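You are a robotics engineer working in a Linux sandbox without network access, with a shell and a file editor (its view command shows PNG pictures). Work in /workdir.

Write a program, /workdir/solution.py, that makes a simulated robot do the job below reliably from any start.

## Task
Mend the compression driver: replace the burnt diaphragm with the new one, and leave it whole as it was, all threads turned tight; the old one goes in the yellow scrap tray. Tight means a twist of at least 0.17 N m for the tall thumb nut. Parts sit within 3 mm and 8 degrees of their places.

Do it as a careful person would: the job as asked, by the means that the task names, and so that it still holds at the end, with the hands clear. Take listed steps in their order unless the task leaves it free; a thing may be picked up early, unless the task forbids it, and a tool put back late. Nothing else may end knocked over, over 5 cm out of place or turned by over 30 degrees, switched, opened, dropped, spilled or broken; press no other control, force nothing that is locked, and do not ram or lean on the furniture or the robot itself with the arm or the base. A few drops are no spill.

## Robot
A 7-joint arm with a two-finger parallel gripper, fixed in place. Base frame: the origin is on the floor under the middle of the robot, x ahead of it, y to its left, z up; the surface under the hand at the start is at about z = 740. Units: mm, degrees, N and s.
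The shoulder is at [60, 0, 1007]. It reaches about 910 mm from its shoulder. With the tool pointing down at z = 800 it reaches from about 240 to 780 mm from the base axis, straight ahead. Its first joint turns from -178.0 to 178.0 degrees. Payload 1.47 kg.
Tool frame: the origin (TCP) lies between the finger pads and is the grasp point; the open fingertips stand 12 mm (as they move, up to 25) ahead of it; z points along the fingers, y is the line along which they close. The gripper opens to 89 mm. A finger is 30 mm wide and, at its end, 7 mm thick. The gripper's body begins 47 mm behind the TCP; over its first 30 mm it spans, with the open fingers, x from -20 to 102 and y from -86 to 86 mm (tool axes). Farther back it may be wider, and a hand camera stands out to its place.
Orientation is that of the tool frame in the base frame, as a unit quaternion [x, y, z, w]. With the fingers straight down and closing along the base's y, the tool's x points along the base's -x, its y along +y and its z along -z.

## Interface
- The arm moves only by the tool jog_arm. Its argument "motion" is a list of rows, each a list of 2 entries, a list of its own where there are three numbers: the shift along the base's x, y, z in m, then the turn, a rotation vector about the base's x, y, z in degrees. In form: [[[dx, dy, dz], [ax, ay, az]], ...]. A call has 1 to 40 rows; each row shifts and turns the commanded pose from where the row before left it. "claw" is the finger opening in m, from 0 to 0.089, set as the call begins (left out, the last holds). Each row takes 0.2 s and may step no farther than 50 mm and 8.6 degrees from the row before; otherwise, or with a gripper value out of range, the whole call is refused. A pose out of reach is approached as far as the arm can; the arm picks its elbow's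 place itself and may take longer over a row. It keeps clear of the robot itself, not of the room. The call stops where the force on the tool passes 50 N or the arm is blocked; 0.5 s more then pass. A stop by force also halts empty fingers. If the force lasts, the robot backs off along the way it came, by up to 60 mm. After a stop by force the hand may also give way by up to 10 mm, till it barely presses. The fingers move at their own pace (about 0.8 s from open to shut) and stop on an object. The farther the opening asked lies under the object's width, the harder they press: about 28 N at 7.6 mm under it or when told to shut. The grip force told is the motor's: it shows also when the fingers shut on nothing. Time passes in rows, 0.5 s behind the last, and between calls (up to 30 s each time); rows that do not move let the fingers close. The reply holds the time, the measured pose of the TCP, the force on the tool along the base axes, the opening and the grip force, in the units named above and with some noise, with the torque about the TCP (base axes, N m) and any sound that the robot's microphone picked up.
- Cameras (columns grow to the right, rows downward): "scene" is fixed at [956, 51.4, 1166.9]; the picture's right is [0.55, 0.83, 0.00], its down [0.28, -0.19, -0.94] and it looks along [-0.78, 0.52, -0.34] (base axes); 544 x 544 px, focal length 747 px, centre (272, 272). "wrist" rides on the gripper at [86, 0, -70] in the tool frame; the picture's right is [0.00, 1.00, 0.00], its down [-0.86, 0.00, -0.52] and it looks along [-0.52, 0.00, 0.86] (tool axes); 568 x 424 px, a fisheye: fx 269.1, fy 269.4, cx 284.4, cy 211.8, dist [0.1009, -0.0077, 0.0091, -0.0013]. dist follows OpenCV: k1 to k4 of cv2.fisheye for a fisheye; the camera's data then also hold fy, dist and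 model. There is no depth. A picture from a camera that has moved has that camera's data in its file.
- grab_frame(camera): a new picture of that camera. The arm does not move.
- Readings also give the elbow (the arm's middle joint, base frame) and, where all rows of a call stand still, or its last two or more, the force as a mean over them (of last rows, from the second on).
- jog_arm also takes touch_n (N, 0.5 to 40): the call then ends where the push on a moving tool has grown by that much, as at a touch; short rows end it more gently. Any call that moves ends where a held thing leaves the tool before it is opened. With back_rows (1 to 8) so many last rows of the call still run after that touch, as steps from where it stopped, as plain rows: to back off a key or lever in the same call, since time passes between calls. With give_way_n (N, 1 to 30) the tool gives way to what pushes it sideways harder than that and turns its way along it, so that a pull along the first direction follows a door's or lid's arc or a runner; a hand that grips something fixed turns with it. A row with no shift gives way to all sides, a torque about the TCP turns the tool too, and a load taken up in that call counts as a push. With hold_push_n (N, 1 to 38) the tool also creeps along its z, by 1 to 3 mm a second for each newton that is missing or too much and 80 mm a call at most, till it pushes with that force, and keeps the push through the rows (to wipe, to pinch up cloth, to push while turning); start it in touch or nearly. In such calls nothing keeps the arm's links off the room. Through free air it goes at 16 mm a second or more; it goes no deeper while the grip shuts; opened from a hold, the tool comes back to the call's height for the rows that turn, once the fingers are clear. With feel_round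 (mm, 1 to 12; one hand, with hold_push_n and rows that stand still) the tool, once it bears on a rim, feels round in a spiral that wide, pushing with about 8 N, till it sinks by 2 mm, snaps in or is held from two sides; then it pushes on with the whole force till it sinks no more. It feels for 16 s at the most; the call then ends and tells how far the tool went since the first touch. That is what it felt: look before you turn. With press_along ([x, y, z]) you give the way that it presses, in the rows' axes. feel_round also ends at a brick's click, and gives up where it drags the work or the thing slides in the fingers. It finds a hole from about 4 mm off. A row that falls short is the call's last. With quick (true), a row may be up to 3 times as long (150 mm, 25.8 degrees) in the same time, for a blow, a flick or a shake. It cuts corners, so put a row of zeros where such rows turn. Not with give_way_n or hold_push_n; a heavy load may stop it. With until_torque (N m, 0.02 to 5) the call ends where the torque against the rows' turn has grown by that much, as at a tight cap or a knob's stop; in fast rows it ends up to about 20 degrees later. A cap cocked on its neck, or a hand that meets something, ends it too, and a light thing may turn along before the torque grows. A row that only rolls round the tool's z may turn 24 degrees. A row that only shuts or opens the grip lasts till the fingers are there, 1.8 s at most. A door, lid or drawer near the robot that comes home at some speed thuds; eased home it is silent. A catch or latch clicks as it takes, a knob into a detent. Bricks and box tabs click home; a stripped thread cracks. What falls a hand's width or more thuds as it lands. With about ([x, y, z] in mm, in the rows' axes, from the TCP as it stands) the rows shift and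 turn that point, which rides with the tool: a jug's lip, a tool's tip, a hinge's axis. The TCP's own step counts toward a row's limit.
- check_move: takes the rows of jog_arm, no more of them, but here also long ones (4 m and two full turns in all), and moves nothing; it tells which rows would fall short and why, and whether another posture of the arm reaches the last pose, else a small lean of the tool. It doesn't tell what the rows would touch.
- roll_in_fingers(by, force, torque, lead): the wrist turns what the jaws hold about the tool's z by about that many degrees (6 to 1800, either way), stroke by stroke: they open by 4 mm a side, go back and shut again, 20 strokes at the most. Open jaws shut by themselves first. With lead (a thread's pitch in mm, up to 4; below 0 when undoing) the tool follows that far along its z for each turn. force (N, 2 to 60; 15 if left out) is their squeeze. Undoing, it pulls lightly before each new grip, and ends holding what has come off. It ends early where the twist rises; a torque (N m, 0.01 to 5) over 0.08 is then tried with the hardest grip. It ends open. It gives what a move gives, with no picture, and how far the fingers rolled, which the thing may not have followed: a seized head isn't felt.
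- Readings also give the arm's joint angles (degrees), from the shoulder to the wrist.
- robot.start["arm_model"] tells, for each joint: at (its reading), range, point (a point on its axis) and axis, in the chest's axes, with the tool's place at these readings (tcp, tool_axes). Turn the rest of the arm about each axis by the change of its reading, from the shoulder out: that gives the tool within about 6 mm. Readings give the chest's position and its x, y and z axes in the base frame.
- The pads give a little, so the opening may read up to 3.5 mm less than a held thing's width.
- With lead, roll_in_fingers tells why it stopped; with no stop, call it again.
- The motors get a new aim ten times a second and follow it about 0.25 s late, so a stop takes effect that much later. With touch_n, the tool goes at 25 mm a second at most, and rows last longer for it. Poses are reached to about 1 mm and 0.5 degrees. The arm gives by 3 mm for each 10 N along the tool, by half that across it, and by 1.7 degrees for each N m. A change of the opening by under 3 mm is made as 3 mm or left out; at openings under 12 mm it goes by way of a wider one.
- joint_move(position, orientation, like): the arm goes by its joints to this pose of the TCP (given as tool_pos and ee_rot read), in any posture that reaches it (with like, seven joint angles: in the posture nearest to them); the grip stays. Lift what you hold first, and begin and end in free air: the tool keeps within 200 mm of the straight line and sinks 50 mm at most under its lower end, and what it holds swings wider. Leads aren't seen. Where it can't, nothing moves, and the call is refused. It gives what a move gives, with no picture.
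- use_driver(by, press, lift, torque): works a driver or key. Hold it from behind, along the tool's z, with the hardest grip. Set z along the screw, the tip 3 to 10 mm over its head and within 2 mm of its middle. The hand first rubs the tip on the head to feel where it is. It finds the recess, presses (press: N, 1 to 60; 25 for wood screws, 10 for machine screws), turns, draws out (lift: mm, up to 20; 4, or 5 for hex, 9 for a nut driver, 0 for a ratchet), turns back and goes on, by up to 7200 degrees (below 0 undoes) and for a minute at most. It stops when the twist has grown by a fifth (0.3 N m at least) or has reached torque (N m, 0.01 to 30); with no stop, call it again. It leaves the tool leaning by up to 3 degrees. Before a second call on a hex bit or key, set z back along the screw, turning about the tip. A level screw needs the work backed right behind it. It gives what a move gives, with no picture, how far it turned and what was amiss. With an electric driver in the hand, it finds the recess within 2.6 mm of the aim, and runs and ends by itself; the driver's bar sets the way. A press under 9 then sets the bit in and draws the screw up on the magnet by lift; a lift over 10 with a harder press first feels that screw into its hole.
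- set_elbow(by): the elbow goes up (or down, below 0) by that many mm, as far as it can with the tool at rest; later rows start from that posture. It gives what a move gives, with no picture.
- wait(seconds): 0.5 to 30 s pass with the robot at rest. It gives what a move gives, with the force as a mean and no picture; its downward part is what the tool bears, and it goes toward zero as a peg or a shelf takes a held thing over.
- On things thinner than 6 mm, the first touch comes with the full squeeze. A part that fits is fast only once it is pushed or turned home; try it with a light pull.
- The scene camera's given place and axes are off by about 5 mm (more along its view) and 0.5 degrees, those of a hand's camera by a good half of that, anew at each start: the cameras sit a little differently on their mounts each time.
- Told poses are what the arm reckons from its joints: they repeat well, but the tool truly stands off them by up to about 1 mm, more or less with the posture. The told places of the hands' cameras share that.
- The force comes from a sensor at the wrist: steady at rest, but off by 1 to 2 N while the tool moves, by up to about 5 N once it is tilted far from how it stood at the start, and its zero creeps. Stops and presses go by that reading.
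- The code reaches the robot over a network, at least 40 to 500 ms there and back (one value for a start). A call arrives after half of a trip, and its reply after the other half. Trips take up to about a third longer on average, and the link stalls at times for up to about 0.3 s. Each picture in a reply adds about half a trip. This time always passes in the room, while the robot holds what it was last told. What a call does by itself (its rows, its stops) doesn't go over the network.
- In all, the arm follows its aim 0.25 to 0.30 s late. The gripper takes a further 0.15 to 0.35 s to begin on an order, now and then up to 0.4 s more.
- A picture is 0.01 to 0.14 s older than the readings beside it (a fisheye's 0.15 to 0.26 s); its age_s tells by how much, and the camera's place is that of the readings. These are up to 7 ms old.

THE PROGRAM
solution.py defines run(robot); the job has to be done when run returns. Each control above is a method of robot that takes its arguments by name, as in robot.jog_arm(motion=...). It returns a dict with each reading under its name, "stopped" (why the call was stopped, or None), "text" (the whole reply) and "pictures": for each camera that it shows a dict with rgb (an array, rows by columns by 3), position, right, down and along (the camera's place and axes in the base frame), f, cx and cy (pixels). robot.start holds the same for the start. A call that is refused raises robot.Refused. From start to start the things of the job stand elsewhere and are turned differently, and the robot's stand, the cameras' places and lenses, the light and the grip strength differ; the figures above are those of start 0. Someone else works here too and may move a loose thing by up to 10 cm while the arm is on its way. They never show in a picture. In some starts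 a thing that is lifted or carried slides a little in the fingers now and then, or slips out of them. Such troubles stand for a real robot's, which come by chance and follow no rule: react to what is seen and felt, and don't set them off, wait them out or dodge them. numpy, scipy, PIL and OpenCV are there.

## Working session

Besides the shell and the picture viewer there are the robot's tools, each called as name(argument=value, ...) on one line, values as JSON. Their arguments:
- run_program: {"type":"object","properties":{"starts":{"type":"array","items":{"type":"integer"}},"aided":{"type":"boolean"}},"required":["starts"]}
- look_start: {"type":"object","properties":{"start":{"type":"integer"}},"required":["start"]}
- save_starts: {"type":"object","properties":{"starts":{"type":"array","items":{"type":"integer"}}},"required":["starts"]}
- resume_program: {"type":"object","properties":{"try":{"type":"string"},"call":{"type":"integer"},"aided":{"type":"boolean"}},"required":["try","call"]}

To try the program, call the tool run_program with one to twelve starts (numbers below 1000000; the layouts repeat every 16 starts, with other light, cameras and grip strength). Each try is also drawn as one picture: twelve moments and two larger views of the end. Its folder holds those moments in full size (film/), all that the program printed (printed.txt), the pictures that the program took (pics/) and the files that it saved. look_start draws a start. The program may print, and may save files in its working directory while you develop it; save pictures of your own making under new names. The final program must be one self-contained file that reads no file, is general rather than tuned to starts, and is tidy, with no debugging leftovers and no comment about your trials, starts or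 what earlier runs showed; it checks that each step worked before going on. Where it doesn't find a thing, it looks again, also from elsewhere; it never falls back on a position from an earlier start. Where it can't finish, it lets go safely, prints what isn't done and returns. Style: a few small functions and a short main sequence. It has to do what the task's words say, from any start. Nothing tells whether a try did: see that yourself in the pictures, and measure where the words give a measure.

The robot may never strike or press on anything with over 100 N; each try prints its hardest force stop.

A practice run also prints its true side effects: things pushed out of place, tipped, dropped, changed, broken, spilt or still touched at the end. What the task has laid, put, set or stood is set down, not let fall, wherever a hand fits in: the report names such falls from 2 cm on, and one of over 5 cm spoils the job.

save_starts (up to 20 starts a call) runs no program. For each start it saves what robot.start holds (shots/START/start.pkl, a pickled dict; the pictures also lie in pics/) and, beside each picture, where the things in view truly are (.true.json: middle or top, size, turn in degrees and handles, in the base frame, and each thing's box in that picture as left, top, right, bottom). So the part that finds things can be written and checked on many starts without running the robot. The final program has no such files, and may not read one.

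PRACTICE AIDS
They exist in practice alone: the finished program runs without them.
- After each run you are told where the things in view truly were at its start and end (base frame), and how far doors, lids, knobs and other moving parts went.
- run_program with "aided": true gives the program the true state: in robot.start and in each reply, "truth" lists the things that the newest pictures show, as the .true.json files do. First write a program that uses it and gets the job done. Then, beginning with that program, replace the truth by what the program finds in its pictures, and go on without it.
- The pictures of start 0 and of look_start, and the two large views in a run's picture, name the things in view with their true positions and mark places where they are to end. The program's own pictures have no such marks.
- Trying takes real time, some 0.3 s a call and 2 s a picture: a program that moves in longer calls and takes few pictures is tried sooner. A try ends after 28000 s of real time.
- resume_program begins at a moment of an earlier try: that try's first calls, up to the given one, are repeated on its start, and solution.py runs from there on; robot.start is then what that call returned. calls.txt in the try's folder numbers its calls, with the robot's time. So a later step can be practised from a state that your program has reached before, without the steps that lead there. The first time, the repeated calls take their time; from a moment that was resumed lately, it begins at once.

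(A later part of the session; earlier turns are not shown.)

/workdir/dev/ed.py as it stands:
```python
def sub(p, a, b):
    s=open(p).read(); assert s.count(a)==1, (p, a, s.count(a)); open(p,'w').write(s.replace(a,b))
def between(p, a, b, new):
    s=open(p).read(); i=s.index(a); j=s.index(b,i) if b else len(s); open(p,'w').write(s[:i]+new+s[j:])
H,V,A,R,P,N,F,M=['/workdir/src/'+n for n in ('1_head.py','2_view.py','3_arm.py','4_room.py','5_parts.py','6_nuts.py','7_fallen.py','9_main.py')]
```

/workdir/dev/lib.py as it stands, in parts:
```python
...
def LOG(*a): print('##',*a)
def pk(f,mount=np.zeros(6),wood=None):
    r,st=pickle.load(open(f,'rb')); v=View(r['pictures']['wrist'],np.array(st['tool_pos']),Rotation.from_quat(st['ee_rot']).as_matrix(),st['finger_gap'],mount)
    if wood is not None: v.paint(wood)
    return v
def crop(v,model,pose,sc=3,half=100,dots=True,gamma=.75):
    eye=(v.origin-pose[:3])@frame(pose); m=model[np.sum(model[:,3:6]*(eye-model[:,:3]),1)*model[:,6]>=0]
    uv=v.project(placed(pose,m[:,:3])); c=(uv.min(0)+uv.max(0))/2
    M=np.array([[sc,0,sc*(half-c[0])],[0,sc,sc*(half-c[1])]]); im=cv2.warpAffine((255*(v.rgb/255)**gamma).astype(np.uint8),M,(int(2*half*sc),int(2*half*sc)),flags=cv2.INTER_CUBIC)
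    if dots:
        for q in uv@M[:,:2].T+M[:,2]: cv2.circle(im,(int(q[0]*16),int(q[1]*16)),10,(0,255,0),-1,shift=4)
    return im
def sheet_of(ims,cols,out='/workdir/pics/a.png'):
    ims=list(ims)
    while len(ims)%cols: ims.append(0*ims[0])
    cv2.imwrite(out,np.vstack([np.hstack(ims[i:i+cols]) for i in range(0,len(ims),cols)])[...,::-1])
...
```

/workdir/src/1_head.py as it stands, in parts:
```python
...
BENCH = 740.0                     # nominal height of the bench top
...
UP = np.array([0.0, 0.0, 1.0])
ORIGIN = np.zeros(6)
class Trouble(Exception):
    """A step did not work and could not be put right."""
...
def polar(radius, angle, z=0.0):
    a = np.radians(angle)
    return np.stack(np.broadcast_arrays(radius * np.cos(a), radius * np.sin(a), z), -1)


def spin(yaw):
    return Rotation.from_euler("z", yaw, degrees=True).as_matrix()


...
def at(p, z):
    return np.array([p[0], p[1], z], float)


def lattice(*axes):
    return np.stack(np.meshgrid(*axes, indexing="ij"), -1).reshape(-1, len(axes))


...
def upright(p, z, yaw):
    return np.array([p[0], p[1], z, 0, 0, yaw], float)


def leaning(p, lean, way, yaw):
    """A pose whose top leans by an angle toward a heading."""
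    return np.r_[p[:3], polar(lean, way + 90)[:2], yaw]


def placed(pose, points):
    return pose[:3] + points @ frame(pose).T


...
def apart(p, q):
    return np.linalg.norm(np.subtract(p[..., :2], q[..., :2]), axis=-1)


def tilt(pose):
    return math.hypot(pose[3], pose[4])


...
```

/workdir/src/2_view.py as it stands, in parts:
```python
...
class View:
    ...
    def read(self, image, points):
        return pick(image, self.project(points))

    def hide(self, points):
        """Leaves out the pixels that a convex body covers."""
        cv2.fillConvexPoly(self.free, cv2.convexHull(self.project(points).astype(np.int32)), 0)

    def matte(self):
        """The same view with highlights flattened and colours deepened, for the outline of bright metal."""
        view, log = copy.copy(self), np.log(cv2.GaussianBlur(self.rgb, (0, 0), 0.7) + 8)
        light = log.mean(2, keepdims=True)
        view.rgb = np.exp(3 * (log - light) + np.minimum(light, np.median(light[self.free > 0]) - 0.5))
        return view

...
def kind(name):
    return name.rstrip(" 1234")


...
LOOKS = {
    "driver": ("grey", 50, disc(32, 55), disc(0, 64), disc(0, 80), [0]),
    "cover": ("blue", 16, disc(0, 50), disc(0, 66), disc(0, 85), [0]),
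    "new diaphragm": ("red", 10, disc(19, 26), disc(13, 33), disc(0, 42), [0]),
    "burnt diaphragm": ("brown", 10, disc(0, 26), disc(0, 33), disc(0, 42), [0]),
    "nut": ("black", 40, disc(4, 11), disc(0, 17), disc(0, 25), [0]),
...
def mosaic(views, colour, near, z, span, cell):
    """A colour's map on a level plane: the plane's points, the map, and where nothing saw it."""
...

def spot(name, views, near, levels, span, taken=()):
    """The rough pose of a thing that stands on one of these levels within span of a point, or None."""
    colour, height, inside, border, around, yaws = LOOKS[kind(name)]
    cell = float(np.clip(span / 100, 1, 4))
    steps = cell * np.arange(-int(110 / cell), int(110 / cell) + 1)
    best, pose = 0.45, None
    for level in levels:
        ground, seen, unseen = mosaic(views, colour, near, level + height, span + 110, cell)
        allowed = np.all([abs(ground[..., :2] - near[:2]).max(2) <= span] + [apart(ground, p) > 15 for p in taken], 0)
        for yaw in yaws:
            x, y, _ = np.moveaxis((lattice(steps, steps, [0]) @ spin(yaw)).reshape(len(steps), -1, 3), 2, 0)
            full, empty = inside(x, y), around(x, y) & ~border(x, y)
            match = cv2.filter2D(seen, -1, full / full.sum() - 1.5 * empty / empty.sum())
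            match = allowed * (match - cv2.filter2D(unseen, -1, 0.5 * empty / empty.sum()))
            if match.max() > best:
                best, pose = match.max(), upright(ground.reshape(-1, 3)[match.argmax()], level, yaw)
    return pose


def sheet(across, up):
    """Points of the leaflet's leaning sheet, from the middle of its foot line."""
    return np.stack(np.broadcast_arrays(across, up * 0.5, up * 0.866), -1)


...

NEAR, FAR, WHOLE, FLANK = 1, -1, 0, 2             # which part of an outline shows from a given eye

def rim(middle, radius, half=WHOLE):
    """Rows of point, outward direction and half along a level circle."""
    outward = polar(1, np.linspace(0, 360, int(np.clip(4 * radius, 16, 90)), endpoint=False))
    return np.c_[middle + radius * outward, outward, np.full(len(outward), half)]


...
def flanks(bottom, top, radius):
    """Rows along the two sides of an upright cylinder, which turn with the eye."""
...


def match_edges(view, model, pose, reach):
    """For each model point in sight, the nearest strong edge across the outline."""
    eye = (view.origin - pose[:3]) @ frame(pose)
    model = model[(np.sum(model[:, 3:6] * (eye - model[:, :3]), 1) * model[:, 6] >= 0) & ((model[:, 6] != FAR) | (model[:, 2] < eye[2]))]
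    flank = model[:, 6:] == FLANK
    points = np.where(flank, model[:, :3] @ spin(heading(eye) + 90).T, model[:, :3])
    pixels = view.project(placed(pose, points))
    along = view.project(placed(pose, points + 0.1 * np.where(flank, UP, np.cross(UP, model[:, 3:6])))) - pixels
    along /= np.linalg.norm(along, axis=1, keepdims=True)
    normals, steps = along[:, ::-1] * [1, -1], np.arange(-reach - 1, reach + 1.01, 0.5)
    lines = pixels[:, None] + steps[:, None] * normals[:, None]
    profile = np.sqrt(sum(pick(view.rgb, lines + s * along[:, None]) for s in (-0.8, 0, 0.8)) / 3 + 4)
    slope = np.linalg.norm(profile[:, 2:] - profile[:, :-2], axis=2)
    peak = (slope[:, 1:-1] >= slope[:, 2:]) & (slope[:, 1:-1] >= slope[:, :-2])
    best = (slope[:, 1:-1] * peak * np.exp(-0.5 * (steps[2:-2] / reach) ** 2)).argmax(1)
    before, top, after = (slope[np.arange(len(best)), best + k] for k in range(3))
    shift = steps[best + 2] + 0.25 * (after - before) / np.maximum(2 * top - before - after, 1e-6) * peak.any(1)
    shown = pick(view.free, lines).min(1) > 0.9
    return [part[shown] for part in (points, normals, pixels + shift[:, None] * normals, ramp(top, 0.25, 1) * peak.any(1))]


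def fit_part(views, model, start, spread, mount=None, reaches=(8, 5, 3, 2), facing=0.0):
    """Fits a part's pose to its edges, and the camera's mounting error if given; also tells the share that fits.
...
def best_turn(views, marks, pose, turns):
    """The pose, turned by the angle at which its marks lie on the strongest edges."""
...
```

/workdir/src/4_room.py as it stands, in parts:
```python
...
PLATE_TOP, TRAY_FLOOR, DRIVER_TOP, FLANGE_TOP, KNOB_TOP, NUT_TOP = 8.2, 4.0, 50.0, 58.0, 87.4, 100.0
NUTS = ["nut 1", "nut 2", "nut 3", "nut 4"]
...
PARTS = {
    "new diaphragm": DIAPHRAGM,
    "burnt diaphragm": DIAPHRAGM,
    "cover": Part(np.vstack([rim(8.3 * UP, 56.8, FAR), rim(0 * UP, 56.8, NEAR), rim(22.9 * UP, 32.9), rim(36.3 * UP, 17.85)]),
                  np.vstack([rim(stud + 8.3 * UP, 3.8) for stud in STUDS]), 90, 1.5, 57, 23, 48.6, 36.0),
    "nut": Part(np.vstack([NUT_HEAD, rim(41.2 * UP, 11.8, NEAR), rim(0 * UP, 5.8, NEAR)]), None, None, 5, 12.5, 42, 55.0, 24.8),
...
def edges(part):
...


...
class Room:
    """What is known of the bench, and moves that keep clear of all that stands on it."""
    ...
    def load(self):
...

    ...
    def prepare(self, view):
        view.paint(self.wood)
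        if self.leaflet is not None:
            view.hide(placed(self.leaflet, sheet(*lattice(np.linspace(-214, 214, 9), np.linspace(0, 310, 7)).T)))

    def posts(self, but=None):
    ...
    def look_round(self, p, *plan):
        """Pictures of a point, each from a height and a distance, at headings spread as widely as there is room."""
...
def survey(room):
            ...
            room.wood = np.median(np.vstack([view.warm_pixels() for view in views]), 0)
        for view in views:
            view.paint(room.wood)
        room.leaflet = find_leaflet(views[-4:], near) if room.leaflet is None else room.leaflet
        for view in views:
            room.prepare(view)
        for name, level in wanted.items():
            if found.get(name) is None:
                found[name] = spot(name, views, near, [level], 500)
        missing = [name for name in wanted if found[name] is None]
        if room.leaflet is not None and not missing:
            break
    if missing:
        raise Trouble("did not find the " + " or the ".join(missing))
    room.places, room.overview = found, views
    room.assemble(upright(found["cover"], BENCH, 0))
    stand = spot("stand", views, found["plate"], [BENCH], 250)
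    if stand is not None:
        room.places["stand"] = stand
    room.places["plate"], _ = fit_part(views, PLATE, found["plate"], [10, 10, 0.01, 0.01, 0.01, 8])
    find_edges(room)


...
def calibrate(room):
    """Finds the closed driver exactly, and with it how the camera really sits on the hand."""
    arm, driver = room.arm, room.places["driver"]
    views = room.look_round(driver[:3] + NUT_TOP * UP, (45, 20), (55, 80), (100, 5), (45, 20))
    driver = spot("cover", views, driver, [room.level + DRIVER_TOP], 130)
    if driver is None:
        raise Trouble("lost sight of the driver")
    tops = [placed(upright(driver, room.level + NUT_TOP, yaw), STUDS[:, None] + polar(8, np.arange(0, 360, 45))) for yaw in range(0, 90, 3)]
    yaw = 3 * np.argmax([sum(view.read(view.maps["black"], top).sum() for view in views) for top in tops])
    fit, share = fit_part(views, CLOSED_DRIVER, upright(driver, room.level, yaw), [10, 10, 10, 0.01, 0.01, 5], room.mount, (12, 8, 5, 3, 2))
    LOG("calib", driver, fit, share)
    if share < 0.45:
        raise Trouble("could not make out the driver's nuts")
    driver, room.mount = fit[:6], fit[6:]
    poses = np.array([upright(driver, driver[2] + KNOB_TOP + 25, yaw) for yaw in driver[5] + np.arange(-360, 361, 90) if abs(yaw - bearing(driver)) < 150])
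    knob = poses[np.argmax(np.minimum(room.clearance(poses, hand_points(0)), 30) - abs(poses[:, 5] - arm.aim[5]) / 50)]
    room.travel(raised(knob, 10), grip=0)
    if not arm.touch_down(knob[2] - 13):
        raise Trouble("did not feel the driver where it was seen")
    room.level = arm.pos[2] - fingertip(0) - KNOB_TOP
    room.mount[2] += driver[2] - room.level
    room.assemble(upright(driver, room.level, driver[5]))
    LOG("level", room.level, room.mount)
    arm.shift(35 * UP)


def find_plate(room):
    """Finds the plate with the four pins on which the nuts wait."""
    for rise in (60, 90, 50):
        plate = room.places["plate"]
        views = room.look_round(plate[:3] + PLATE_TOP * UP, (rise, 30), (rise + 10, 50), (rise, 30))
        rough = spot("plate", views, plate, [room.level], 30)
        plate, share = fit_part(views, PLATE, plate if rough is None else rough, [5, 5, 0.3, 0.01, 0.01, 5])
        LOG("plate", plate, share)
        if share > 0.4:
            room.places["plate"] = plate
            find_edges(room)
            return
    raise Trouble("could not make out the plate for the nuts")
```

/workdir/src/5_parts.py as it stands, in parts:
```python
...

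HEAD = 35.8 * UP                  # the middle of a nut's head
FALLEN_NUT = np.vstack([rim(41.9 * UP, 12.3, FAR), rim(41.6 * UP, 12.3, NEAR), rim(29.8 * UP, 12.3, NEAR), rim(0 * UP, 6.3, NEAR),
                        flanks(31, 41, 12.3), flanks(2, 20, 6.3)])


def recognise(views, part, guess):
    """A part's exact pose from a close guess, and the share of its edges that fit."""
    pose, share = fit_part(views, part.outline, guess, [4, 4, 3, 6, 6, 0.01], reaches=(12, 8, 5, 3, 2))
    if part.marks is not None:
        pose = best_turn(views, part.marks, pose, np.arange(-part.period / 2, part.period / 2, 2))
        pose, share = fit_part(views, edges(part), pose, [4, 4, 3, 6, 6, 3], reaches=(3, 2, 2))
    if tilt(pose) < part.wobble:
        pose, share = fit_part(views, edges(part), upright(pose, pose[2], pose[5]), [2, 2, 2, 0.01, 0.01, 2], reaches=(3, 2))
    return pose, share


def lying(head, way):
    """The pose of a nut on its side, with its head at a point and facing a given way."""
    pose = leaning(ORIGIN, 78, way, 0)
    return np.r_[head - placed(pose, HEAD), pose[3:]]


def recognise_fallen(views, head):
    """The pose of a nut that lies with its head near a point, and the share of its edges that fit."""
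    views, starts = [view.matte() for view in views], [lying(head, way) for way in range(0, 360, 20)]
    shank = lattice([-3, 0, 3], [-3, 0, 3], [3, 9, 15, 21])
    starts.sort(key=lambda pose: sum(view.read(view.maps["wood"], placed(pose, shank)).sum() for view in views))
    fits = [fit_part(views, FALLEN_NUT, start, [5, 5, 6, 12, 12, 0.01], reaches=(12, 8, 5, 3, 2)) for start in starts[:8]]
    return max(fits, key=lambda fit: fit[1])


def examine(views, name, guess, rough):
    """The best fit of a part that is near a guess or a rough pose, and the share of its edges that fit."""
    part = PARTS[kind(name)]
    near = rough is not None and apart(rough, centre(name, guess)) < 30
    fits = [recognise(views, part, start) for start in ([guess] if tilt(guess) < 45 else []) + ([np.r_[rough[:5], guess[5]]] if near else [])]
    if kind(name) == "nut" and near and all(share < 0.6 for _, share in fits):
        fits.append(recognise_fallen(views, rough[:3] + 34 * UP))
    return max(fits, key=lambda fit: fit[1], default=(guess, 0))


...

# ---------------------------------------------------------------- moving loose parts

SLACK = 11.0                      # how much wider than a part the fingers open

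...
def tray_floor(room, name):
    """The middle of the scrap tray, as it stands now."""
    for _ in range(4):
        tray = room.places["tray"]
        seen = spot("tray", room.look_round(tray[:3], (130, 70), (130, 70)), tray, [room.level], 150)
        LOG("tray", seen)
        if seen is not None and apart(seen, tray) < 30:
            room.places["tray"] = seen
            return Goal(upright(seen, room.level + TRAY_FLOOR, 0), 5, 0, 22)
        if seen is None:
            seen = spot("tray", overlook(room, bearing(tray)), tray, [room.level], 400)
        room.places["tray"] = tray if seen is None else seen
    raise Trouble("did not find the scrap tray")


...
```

View /workdir/pics/a.png

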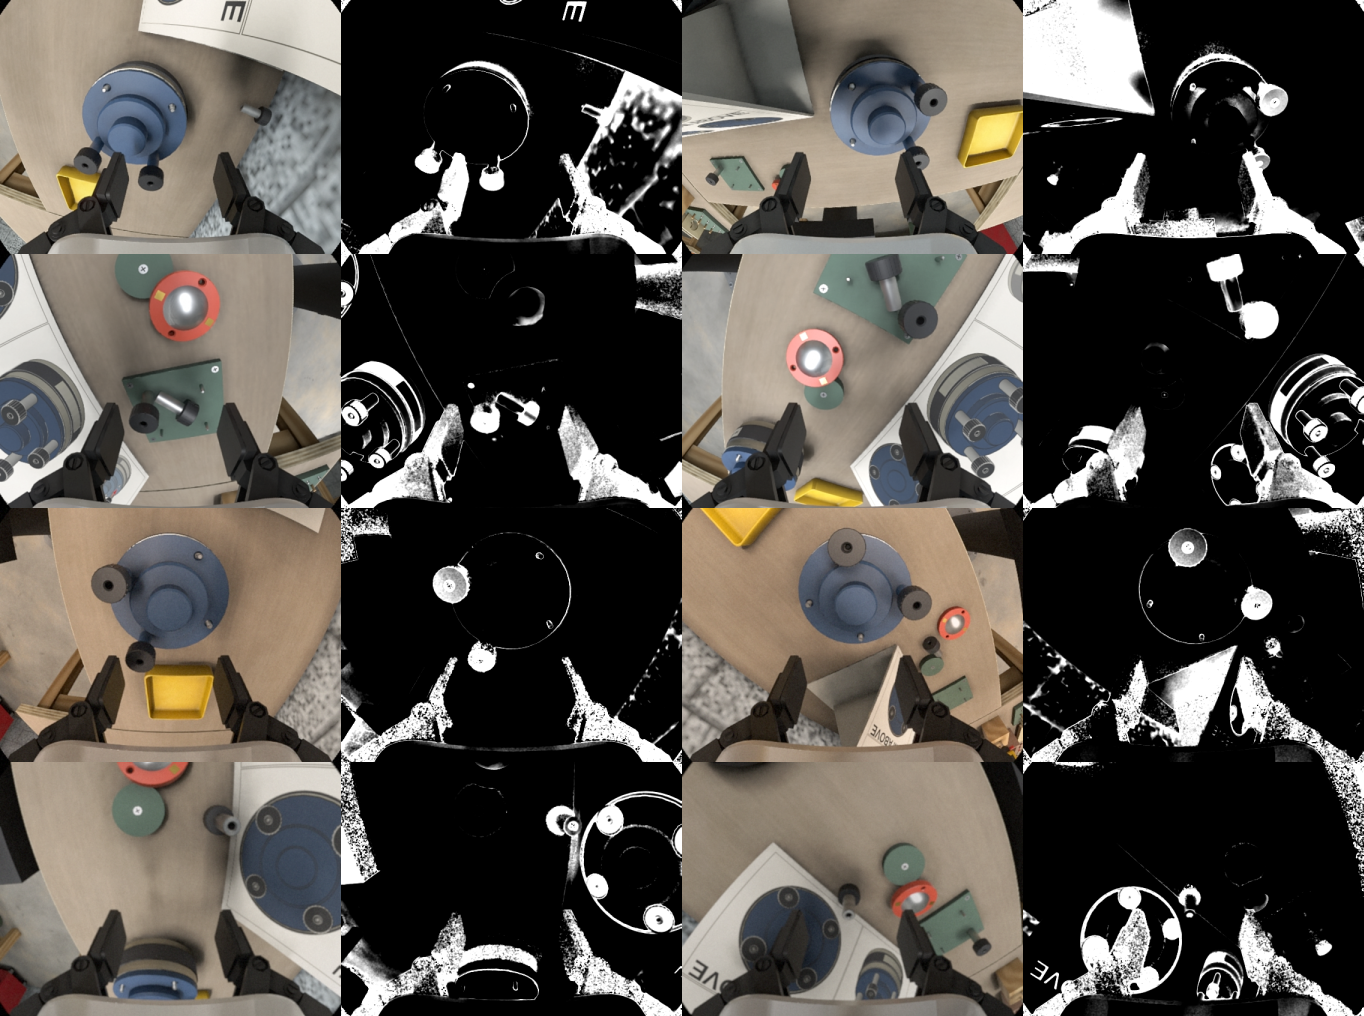

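```bash
cd /workdir && grep -B7 "arm was blocked" runs/021_start6/log.txt | sed -E 's/ F \[.*\] g/ g/' | cut -c1-330; python3 - <<'EOF'
exec(open('/workdir/dev/ed.py').read())
# ---- view
sub(V,'NEAR, FAR, WHOLE, FLANK = 1, -1, 0, 2             # which part of an outline shows from a given eye',
      '# Which part of an outline shows: the half near the eye, the far half from above or from beneath, all, or a cylinder\'s side.\nNEAR, FAR, BENEATH, WHOLE, FLANK = 1, -1, -2, 0, 2')
sub(V,'''    model = model[(np.sum(model[:, 3:6] * (eye - model[:, :3]), 1) * model[:, 6] >= 0) & ((model[:, 6] != FAR) | (model[:, 2] < eye[2]))]
''','''    facing, hidden = np.sum(model[:, 3:6] * (eye - model[:, :3]), 1), np.where(model[:, 2] < eye[2], BENEATH, FAR)
    model = model[(facing * model[:, 6] >= 0) & (model[:, 6] != hidden)]
''')
sub(V,'''    def matte(self):''','''    def without(self, bodies):
        """The same view with these convex bodies left out."""
        view = copy.copy(self)
        view.free = self.free.copy()
        for body in bodies:
            view.hide(body)
        return view

    def matte(self):''')
between(V,'def spot(name','def sheet(','''def spots(name, views, near, levels, span):
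    """Rough poses, with how well they match, of a thing that stands on one of these levels within span of a point."""
    colour, height, inside, border, around, yaws = LOOKS[kind(name)]
    cell = float(np.clip(span / 100, 1, 4))
    steps, found = cell * np.arange(-int(110 / cell), int(110 / cell) + 1), []
    for level in levels:
        ground, seen, unseen = mosaic(views, colour, near, level + height, span + 110, cell)
        for yaw in yaws:
            x, y, _ = np.moveaxis((lattice(steps, steps, [0]) @ spin(yaw)).reshape(len(steps), -1, 3), 2, 0)
            full, empty = inside(x, y), around(x, y) & ~border(x, y)
            match = cv2.filter2D(seen, -1, full / full.sum() - 1.5 * empty / empty.sum()) - cv2.filter2D(unseen, -1, 0.3 * empty / empty.sum())
            peaks = (match > 0.2) & (match == cv2.dilate(match, np.ones((9, 9)))) & (apart(ground, near) <= span)
            found += [(score, upright(p, level, yaw)) for score, p in zip(match[peaks], ground[peaks])]
    return sorted(found, key=lambda sighting: -sighting[0])


def spot(name, views, near, level, span):
    """The rough pose of a thing that shows clearly, or None."""
    return next((pose for score, pose in spots(name, views, near, [level], span) if score > 0.45), None)


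''')
s=open(R).read()
s=s.replace('spot(name, views, near, [level], 500)','spot(name, views, near, level, 650)').replace('found["plate"], [BENCH], 250)','found["plate"], BENCH, 300)')
s=s.replace('[room.level + DRIVER_TOP], 130)','room.level + DRIVER_TOP, 150)').replace('plate, [room.level], 30)','plate, room.level, 40)')
open(R,'w').write(s)
s=open(P).read().replace('tray, [room.level], 150)','tray, room.level, 170)').replace('tray, [room.level], 400)','tray, room.level, 250)'); open(P,'w').write(s)
sub(R,'''            view.hide(placed(self.leaflet, sheet(*lattice(np.linspace(-214, 214, 9), np.linspace(0, 310, 7)).T)))
''','''            across = np.linspace(-214, 214, 9)
            view.hide(placed(self.leaflet, np.vstack([sheet(*lattice(across, np.linspace(0, 310, 7)).T), lattice(across, [190], [0])])))

    def floor(self, p, but=None):
        """The height of what a part would stand on at a point."""
        posts = self.posts(but)
        return posts[(apart(posts, p) < posts[:, 3]) & (posts[:, 3] > 5), 2].max()
''')
between(P,'HEAD = 35.8','''

# ---------------------------------------------------------------- moving loose''','''HEAD = 35.8 * UP                  # the middle of a nut's head
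FALLEN_NUT = np.vstack([rim(41.9 * UP, 12.3, FAR), rim(41.6 * UP, 12.3, NEAR), rim(29.8 * UP, 12.3, NEAR), rim(29.6 * UP, 12.3, BENEATH),
                        rim(0 * UP, 6.3, NEAR), rim(0 * UP, 6.3, BENEATH), flanks(31, 41, 12.3), flanks(2, 20, 6.3)])


def recognise(views, part, guess):
    """A part's exact pose from a close guess, and the share of its edges that fit."""
    pose, share = fit_part(views, part.outline, guess, [4, 4, 3, 6, 6, 0.01], reaches=(12, 8, 5, 3, 2))
    if part.marks is not None:
        pose = best_turn(views, part.marks, pose, np.arange(-part.period / 2, part.period / 2, 2))
        pose, share = fit_part(views, edges(part), pose, [4, 4, 3, 6, 6, 3], reaches=(3, 2, 2))
    if tilt(pose) < part.wobble:
        pose, share = fit_part(views, edges(part), upright(pose, pose[2], pose[5]), [2, 2, 2, 0.01, 0.01, 2], reaches=(3, 2))
    return pose, share


def lying(head, way, lean=78):
    """The pose of a fallen nut, with its head at a point and facing a given way."""
    pose = leaning(ORIGIN, lean, way, 0)
    return np.r_[head - placed(pose, HEAD), pose[3:]]


def recognise_fallen(views, p):
    """The pose of a nut that lies on its side or stands on its head at a point, and the share of its edges that fit."""
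    views, reaches = [view.matte() for view in views], (12, 8, 5, 3, 2)
    fits = [fit_part(views, FALLEN_NUT, lying(p[:3] + 12 * UP, way), [5, 5, 5, 12, 12, 0.01], reaches=reaches) for way in range(0, 360, 24)]
    fits.append(fit_part(views, FALLEN_NUT, lying(p[:3] + 6 * UP, 0, 179), [5, 5, 3, 0.01, 0.01, 0.01], reaches=reaches))
    return max(fits, key=lambda fit: fit[1])


def centre(name, pose):
    return placed(pose, HEAD if kind(name) == "nut" else PARTS[kind(name)].top * UP)


def cylinder(pose, radius, height):
    return placed(pose, polar(radius, np.arange(0, 360, 15), [[0], [height]]).reshape(-1, 3))


def sightings(room, name, views, near):
    """Rough poses of a part on the bench near a point or on the driver, the likeliest first."""
    driver, lifts = room.places["driver"], np.array([-26, -14, 4] if kind(name) == "nut" else [0])
    nuts = [cylinder(room.places[nut], 14, 44) for nut in NUTS if nut != name and nut in room.places]
    body = [cylinder(driver, 63, DRIVER_TOP)] * (name != "driver")
    found = spots(name, [view.without(nuts + body) for view in views], near, room.level + lifts, 200)
    if body and apart(driver, near) < 150:
        found += spots(name, [view.without(nuts) for view in views], driver, room.level + DRIVER_TOP + lifts + 8 * (len(lifts) > 1), 52)
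    return [pose for _, pose in sorted(found, key=lambda sighting: -sighting[0]) if room.depth[0] < pose[:3] @ room.inward < room.depth[1] - 15]


def examine(room, name, views, rough, yaw):
    """The best fit of a part at a rough pose, and the share of its edges that fit."""
    floor = room.floor(rough, but=name)
    if kind(name) != "nut":
        return recognise(views, PARTS[kind(name)], upright(rough, rough[2], yaw))
    fit = recognise(views, PARTS["nut"], upright(rough, floor, yaw))
    return fit if fit[1] > 0.65 else max(fit, recognise_fallen(views, at(rough, floor)), key=lambda fit: fit[1])


def locate(room, name):
    """Finds a part exactly: where it was last known, else at each likely spot round about, also seen from high up."""
    part, last = PARTS[kind(name)], room.places[name]
    views = room.look_round(centre(name, last), *[(45, 25), (55, 45)] if kind(name) == "nut" else [(50, 30), (60, 55), (50, 30)])
    pose, share = recognise(views, part, last) if tilt(last) < 45 else (last, 0)
    seen, here, tried = list(views), centre(name, last), []
    for attempt in range(12):
        LOG("locate", name, "last", last[:3], "fit", pose, share)
        if share > (0.62 if attempt == 0 else 0.45):
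            room.places[name] = pose
            return pose
        if attempt % 4 == 2:
            seen += room.look_round(here if attempt > 2 else centre(name, last), (190, 60), (190, 60), (190, 60))
        rough = next((pose for pose in sightings(room, name, seen, last) if sum(apart(pose, old) < 20 for old in tried) < 1 + attempt // 6), None)
        if rough is None:
            continue
        if attempt or apart(rough, here) > 30:
            here = at(rough, room.floor(rough, but=name) + part.top)
            views = room.look_round(here, (45, 30), (55, 55), (45, 30))
            seen += views
            rough = next((pose for pose in sightings(room, name, views, here) if apart(pose, here) < 25), rough)
        tried.append(rough)
        pose, share = examine(room, name, views, rough, last[5])
    raise Trouble("did not find the " + kind(name))
''')
EOF
cat > dev/t15.py <<'EOF'
exec(open('/workdir/dev/lib.py').read())
import re,ast
class A: width=None
ims=[]
for run in sys.argv[1:]:
  for k,L in enumerate(open('/workdir/runs/%s/log.txt'%run).read().split('## DROP')[1:]):
    L=L.split('## =====')[0]; L=re.split('## grab|## free',L)[0]; ns=[int(x) for x in re.findall(r'^(\d+) picture',L,re.M)]
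    T=[t for l in L.split('\n') if ' picture [' in l for t in ast.literal_eval(l.split(' picture ')[1]) if t[0][:4]=='tall' and not (t[1][2] in (819,769) and t[3]==0)]
    if not T or T[0][3]<5: continue
    room=Room(A()); vars(room).update(pickle.load(open('/workdir/runs/%s/room%02d.pkl'%(run,10+k),'rb'))); name=("nut 1","nut 2")[k%2]
    last=upright([float(x) for x in re.search(r'guess \[([^\]]*)\]',L)[1].split()],740,0); tr=np.array(T[0][1]); room.places[name]=last
    V=[pk('/workdir/runs/%s/v%03d.pkl'%(run,n),room.mount) for n in ns]
    for v in V: room.prepare(v)
    print(run,k,T[0][1:],'lost %.0f away'%apart(last,tr))
    for n in (2,4,len(V)):
        t=time.process_time(); S=sightings(room,name,V[:n],last); print('   ',n,[int(apart(p,tr)) for p in S][:9],'%.1fs'%(time.process_time()-t))
    near=sorted(V,key=lambda v:np.linalg.norm(v.origin-tr)+500*(1-v.read(v.free,tr[None])[0]))[:3]
    r=next((p for p in sightings(room,name,near,tr) if apart(p,tr)<30),None)
    if r is not None:
        t=time.process_time(); p,s=examine(room,name,near,r,0); print('    fit',placed(p,21*UP),'tilt %.0f share %.2f'%(tilt(p),s),'%.1fs'%(time.process_time()-t),[int(np.linalg.norm(v.origin-tr)) for v in near])
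        for v in near[:2]:
            P=match_edges(v,FALLEN_NUT,p,2)[0]
            if len(P): ims.append(crop(v,np.c_[P,np.zeros((len(P),4))],p,1.8,60))
sheet_of(ims,6)
EOF
python3 dev/t15.py 021_start4 021_start5 021_start6 021_start8
```

```text
428 958.0 jog_ [0.0, 0.0, 0.0] 0 {'claw': 0.0128} -> [296.0, 408.6, 772.5] 90.5 g 24.0 27.3 j 8.2 -143.3  
429 960.1 jog_ [0.0, 0.0, 20.0] 0  -> [295.9, 409.1, 792.6] 90.5 g 24.0 27.9 j 9.1 -137.0  
430 965.8 jog_ [-408.2, 93.8, 30.4] 85  -> [-39.5, 485.6, 823.9] -179.6 g 24.0 27.4 j 172.7 -32.4  ["out of reach, approached as far as the arm can: row 18 (row 18: the arm would meet the robot's body; short by 6.0 mm and 2.0 degrees)"]
431 966.8 set_ [0.0, 0.0, 0.0] 0 {'by': 300} -> [-39.0, 485.5, 823.8] -179.7 g 24.0 27.8 j 172.7 -32.3  ['out of reach, approached as far as the arm can: row 1']
432 968.2 jog_ [0.0, 0.0, 150.0] 0  -> [-38.8, 485.3, 936.1] -179.7 g 24.0 28.0 j 170.8 -46.2  ["out of reach, approached as far as the arm can: row 4 (row 4: the arm would meet the robot's body; short by 8.0 mm and 0.0 degrees)"]
433 972.4 join [0.0, 0.0, 0.0] 0 {'position': [-38.8, 485.3, 936.1], 'orientation': [-0.041991476595288645, 0.9588053822590975, 0.15996752988681512, 0.23095312127408918], 'like': [101.57969102525746, 0, 0, 125.0, 0, 51.8, np.float64(-83.43571242887501)]} -> [-38.5, 485.7, 937.1] -179.5 g 24.0 27.7 j 176.4 -46.3  
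434 973.9 jog_ [-0.7, 0.3, -112.2] 0  -> [-39.1, 485.6, 825.1] -179.3 g 24.0 27.7 j 170.7 -33.3  
435 974.9 jog_ [-72.1, 17.0, -0.8] 15  -> [-39.2, 485.9, 824.0] -179.3 g 24.0 27.7 j 170.5 -33.3 stopped in row 2: the arm was blocked (arm near the robot's body); the ["out of reach, approached as far as the arm can: row 2 (row 2: the arm would meet the robot's body; short by 16.0 mm and 5.0 degrees)", 'stops so far: 1']
021_start4 1 ([-179.0, 628.0, 750.0], 38.0, 79) lost 129 away
    2 [12, 21, 33, 45, 256, 236, 272] 0.2s
    4 [13, 16, 236, 256, 272, 10] 0.4s
    5 [13, 15, 236, 256, 272, 16] 0.4s
    fit [-178.47  628.6   749.89] tilt 75 share 0.53 8.2s [167, 172, 175]
021_start4 3 ([-58.0, 548.0, 753.0], -25.0, 68) lost 59 away
    2 [9, 9, 9, 182, 172] 0.3s
    4 [9, 9, 8, 195, 190, 182, 203, 172] 0.4s
    5 [9, 9, 11] 0.4s
    fit [-56.19 547.95 754.02] tilt 65 share 0.52 7.1s [143, 165, 169]
021_start4 6 ([161.0, 818.0, 750.0], 5.0, 79) lost 118 away
    2 [33, 21, 50] 1.1s
    4 [33, 111, 107, 21, 68] 0.9s
    8 [14] 1.3s
    fit [178.18 828.41 763.04] tilt 15 share 0.29 8.9s [250, 251, 260]
021_start5 1 ([-59.0, 534.0, 758.0], -38.0, 78) lost 50 away
    2 [13, 19, 10, 171, 164, 183, 168, 201, 155] 0.3s
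    4 [11, 11, 14, 184, 135, 129, 197, 168, 187] 0.4s
    33 [11, 11, 11] 1.6s
    fit [-58.87 534.85 760.67] tilt 75 share 0.51 8.5s [139, 140, 143]
021_start6 4 ([51.0, 463.0, 750.0], 132.0, 79) lost 177 away
    2 [18, 36, 8, 186, 188, 190, 133, 140, 125] 0.8s
    4 [36, 18, 6, 200, 199, 198] 1.0s
    11 [12, 14, 16] 1.9s
    fit [ 50.92 463.15 751.53] tilt 78 share 0.58 9.4s [152, 169, 177]
021_start8 0 ([400.0, -75.0, 761.0], -167.0, 180) lost 61 away
    2 [198, 3, 231, 198, 176, 210, 11] 0.2s
    4 [3, 224, 217, 210, 200, 11] 0.3s
    38 [1, 2, 13] 2.3s
    fit [400.72 -74.51 762.83] tilt 179 share 0.44 8.2s [153, 156, 157]
```

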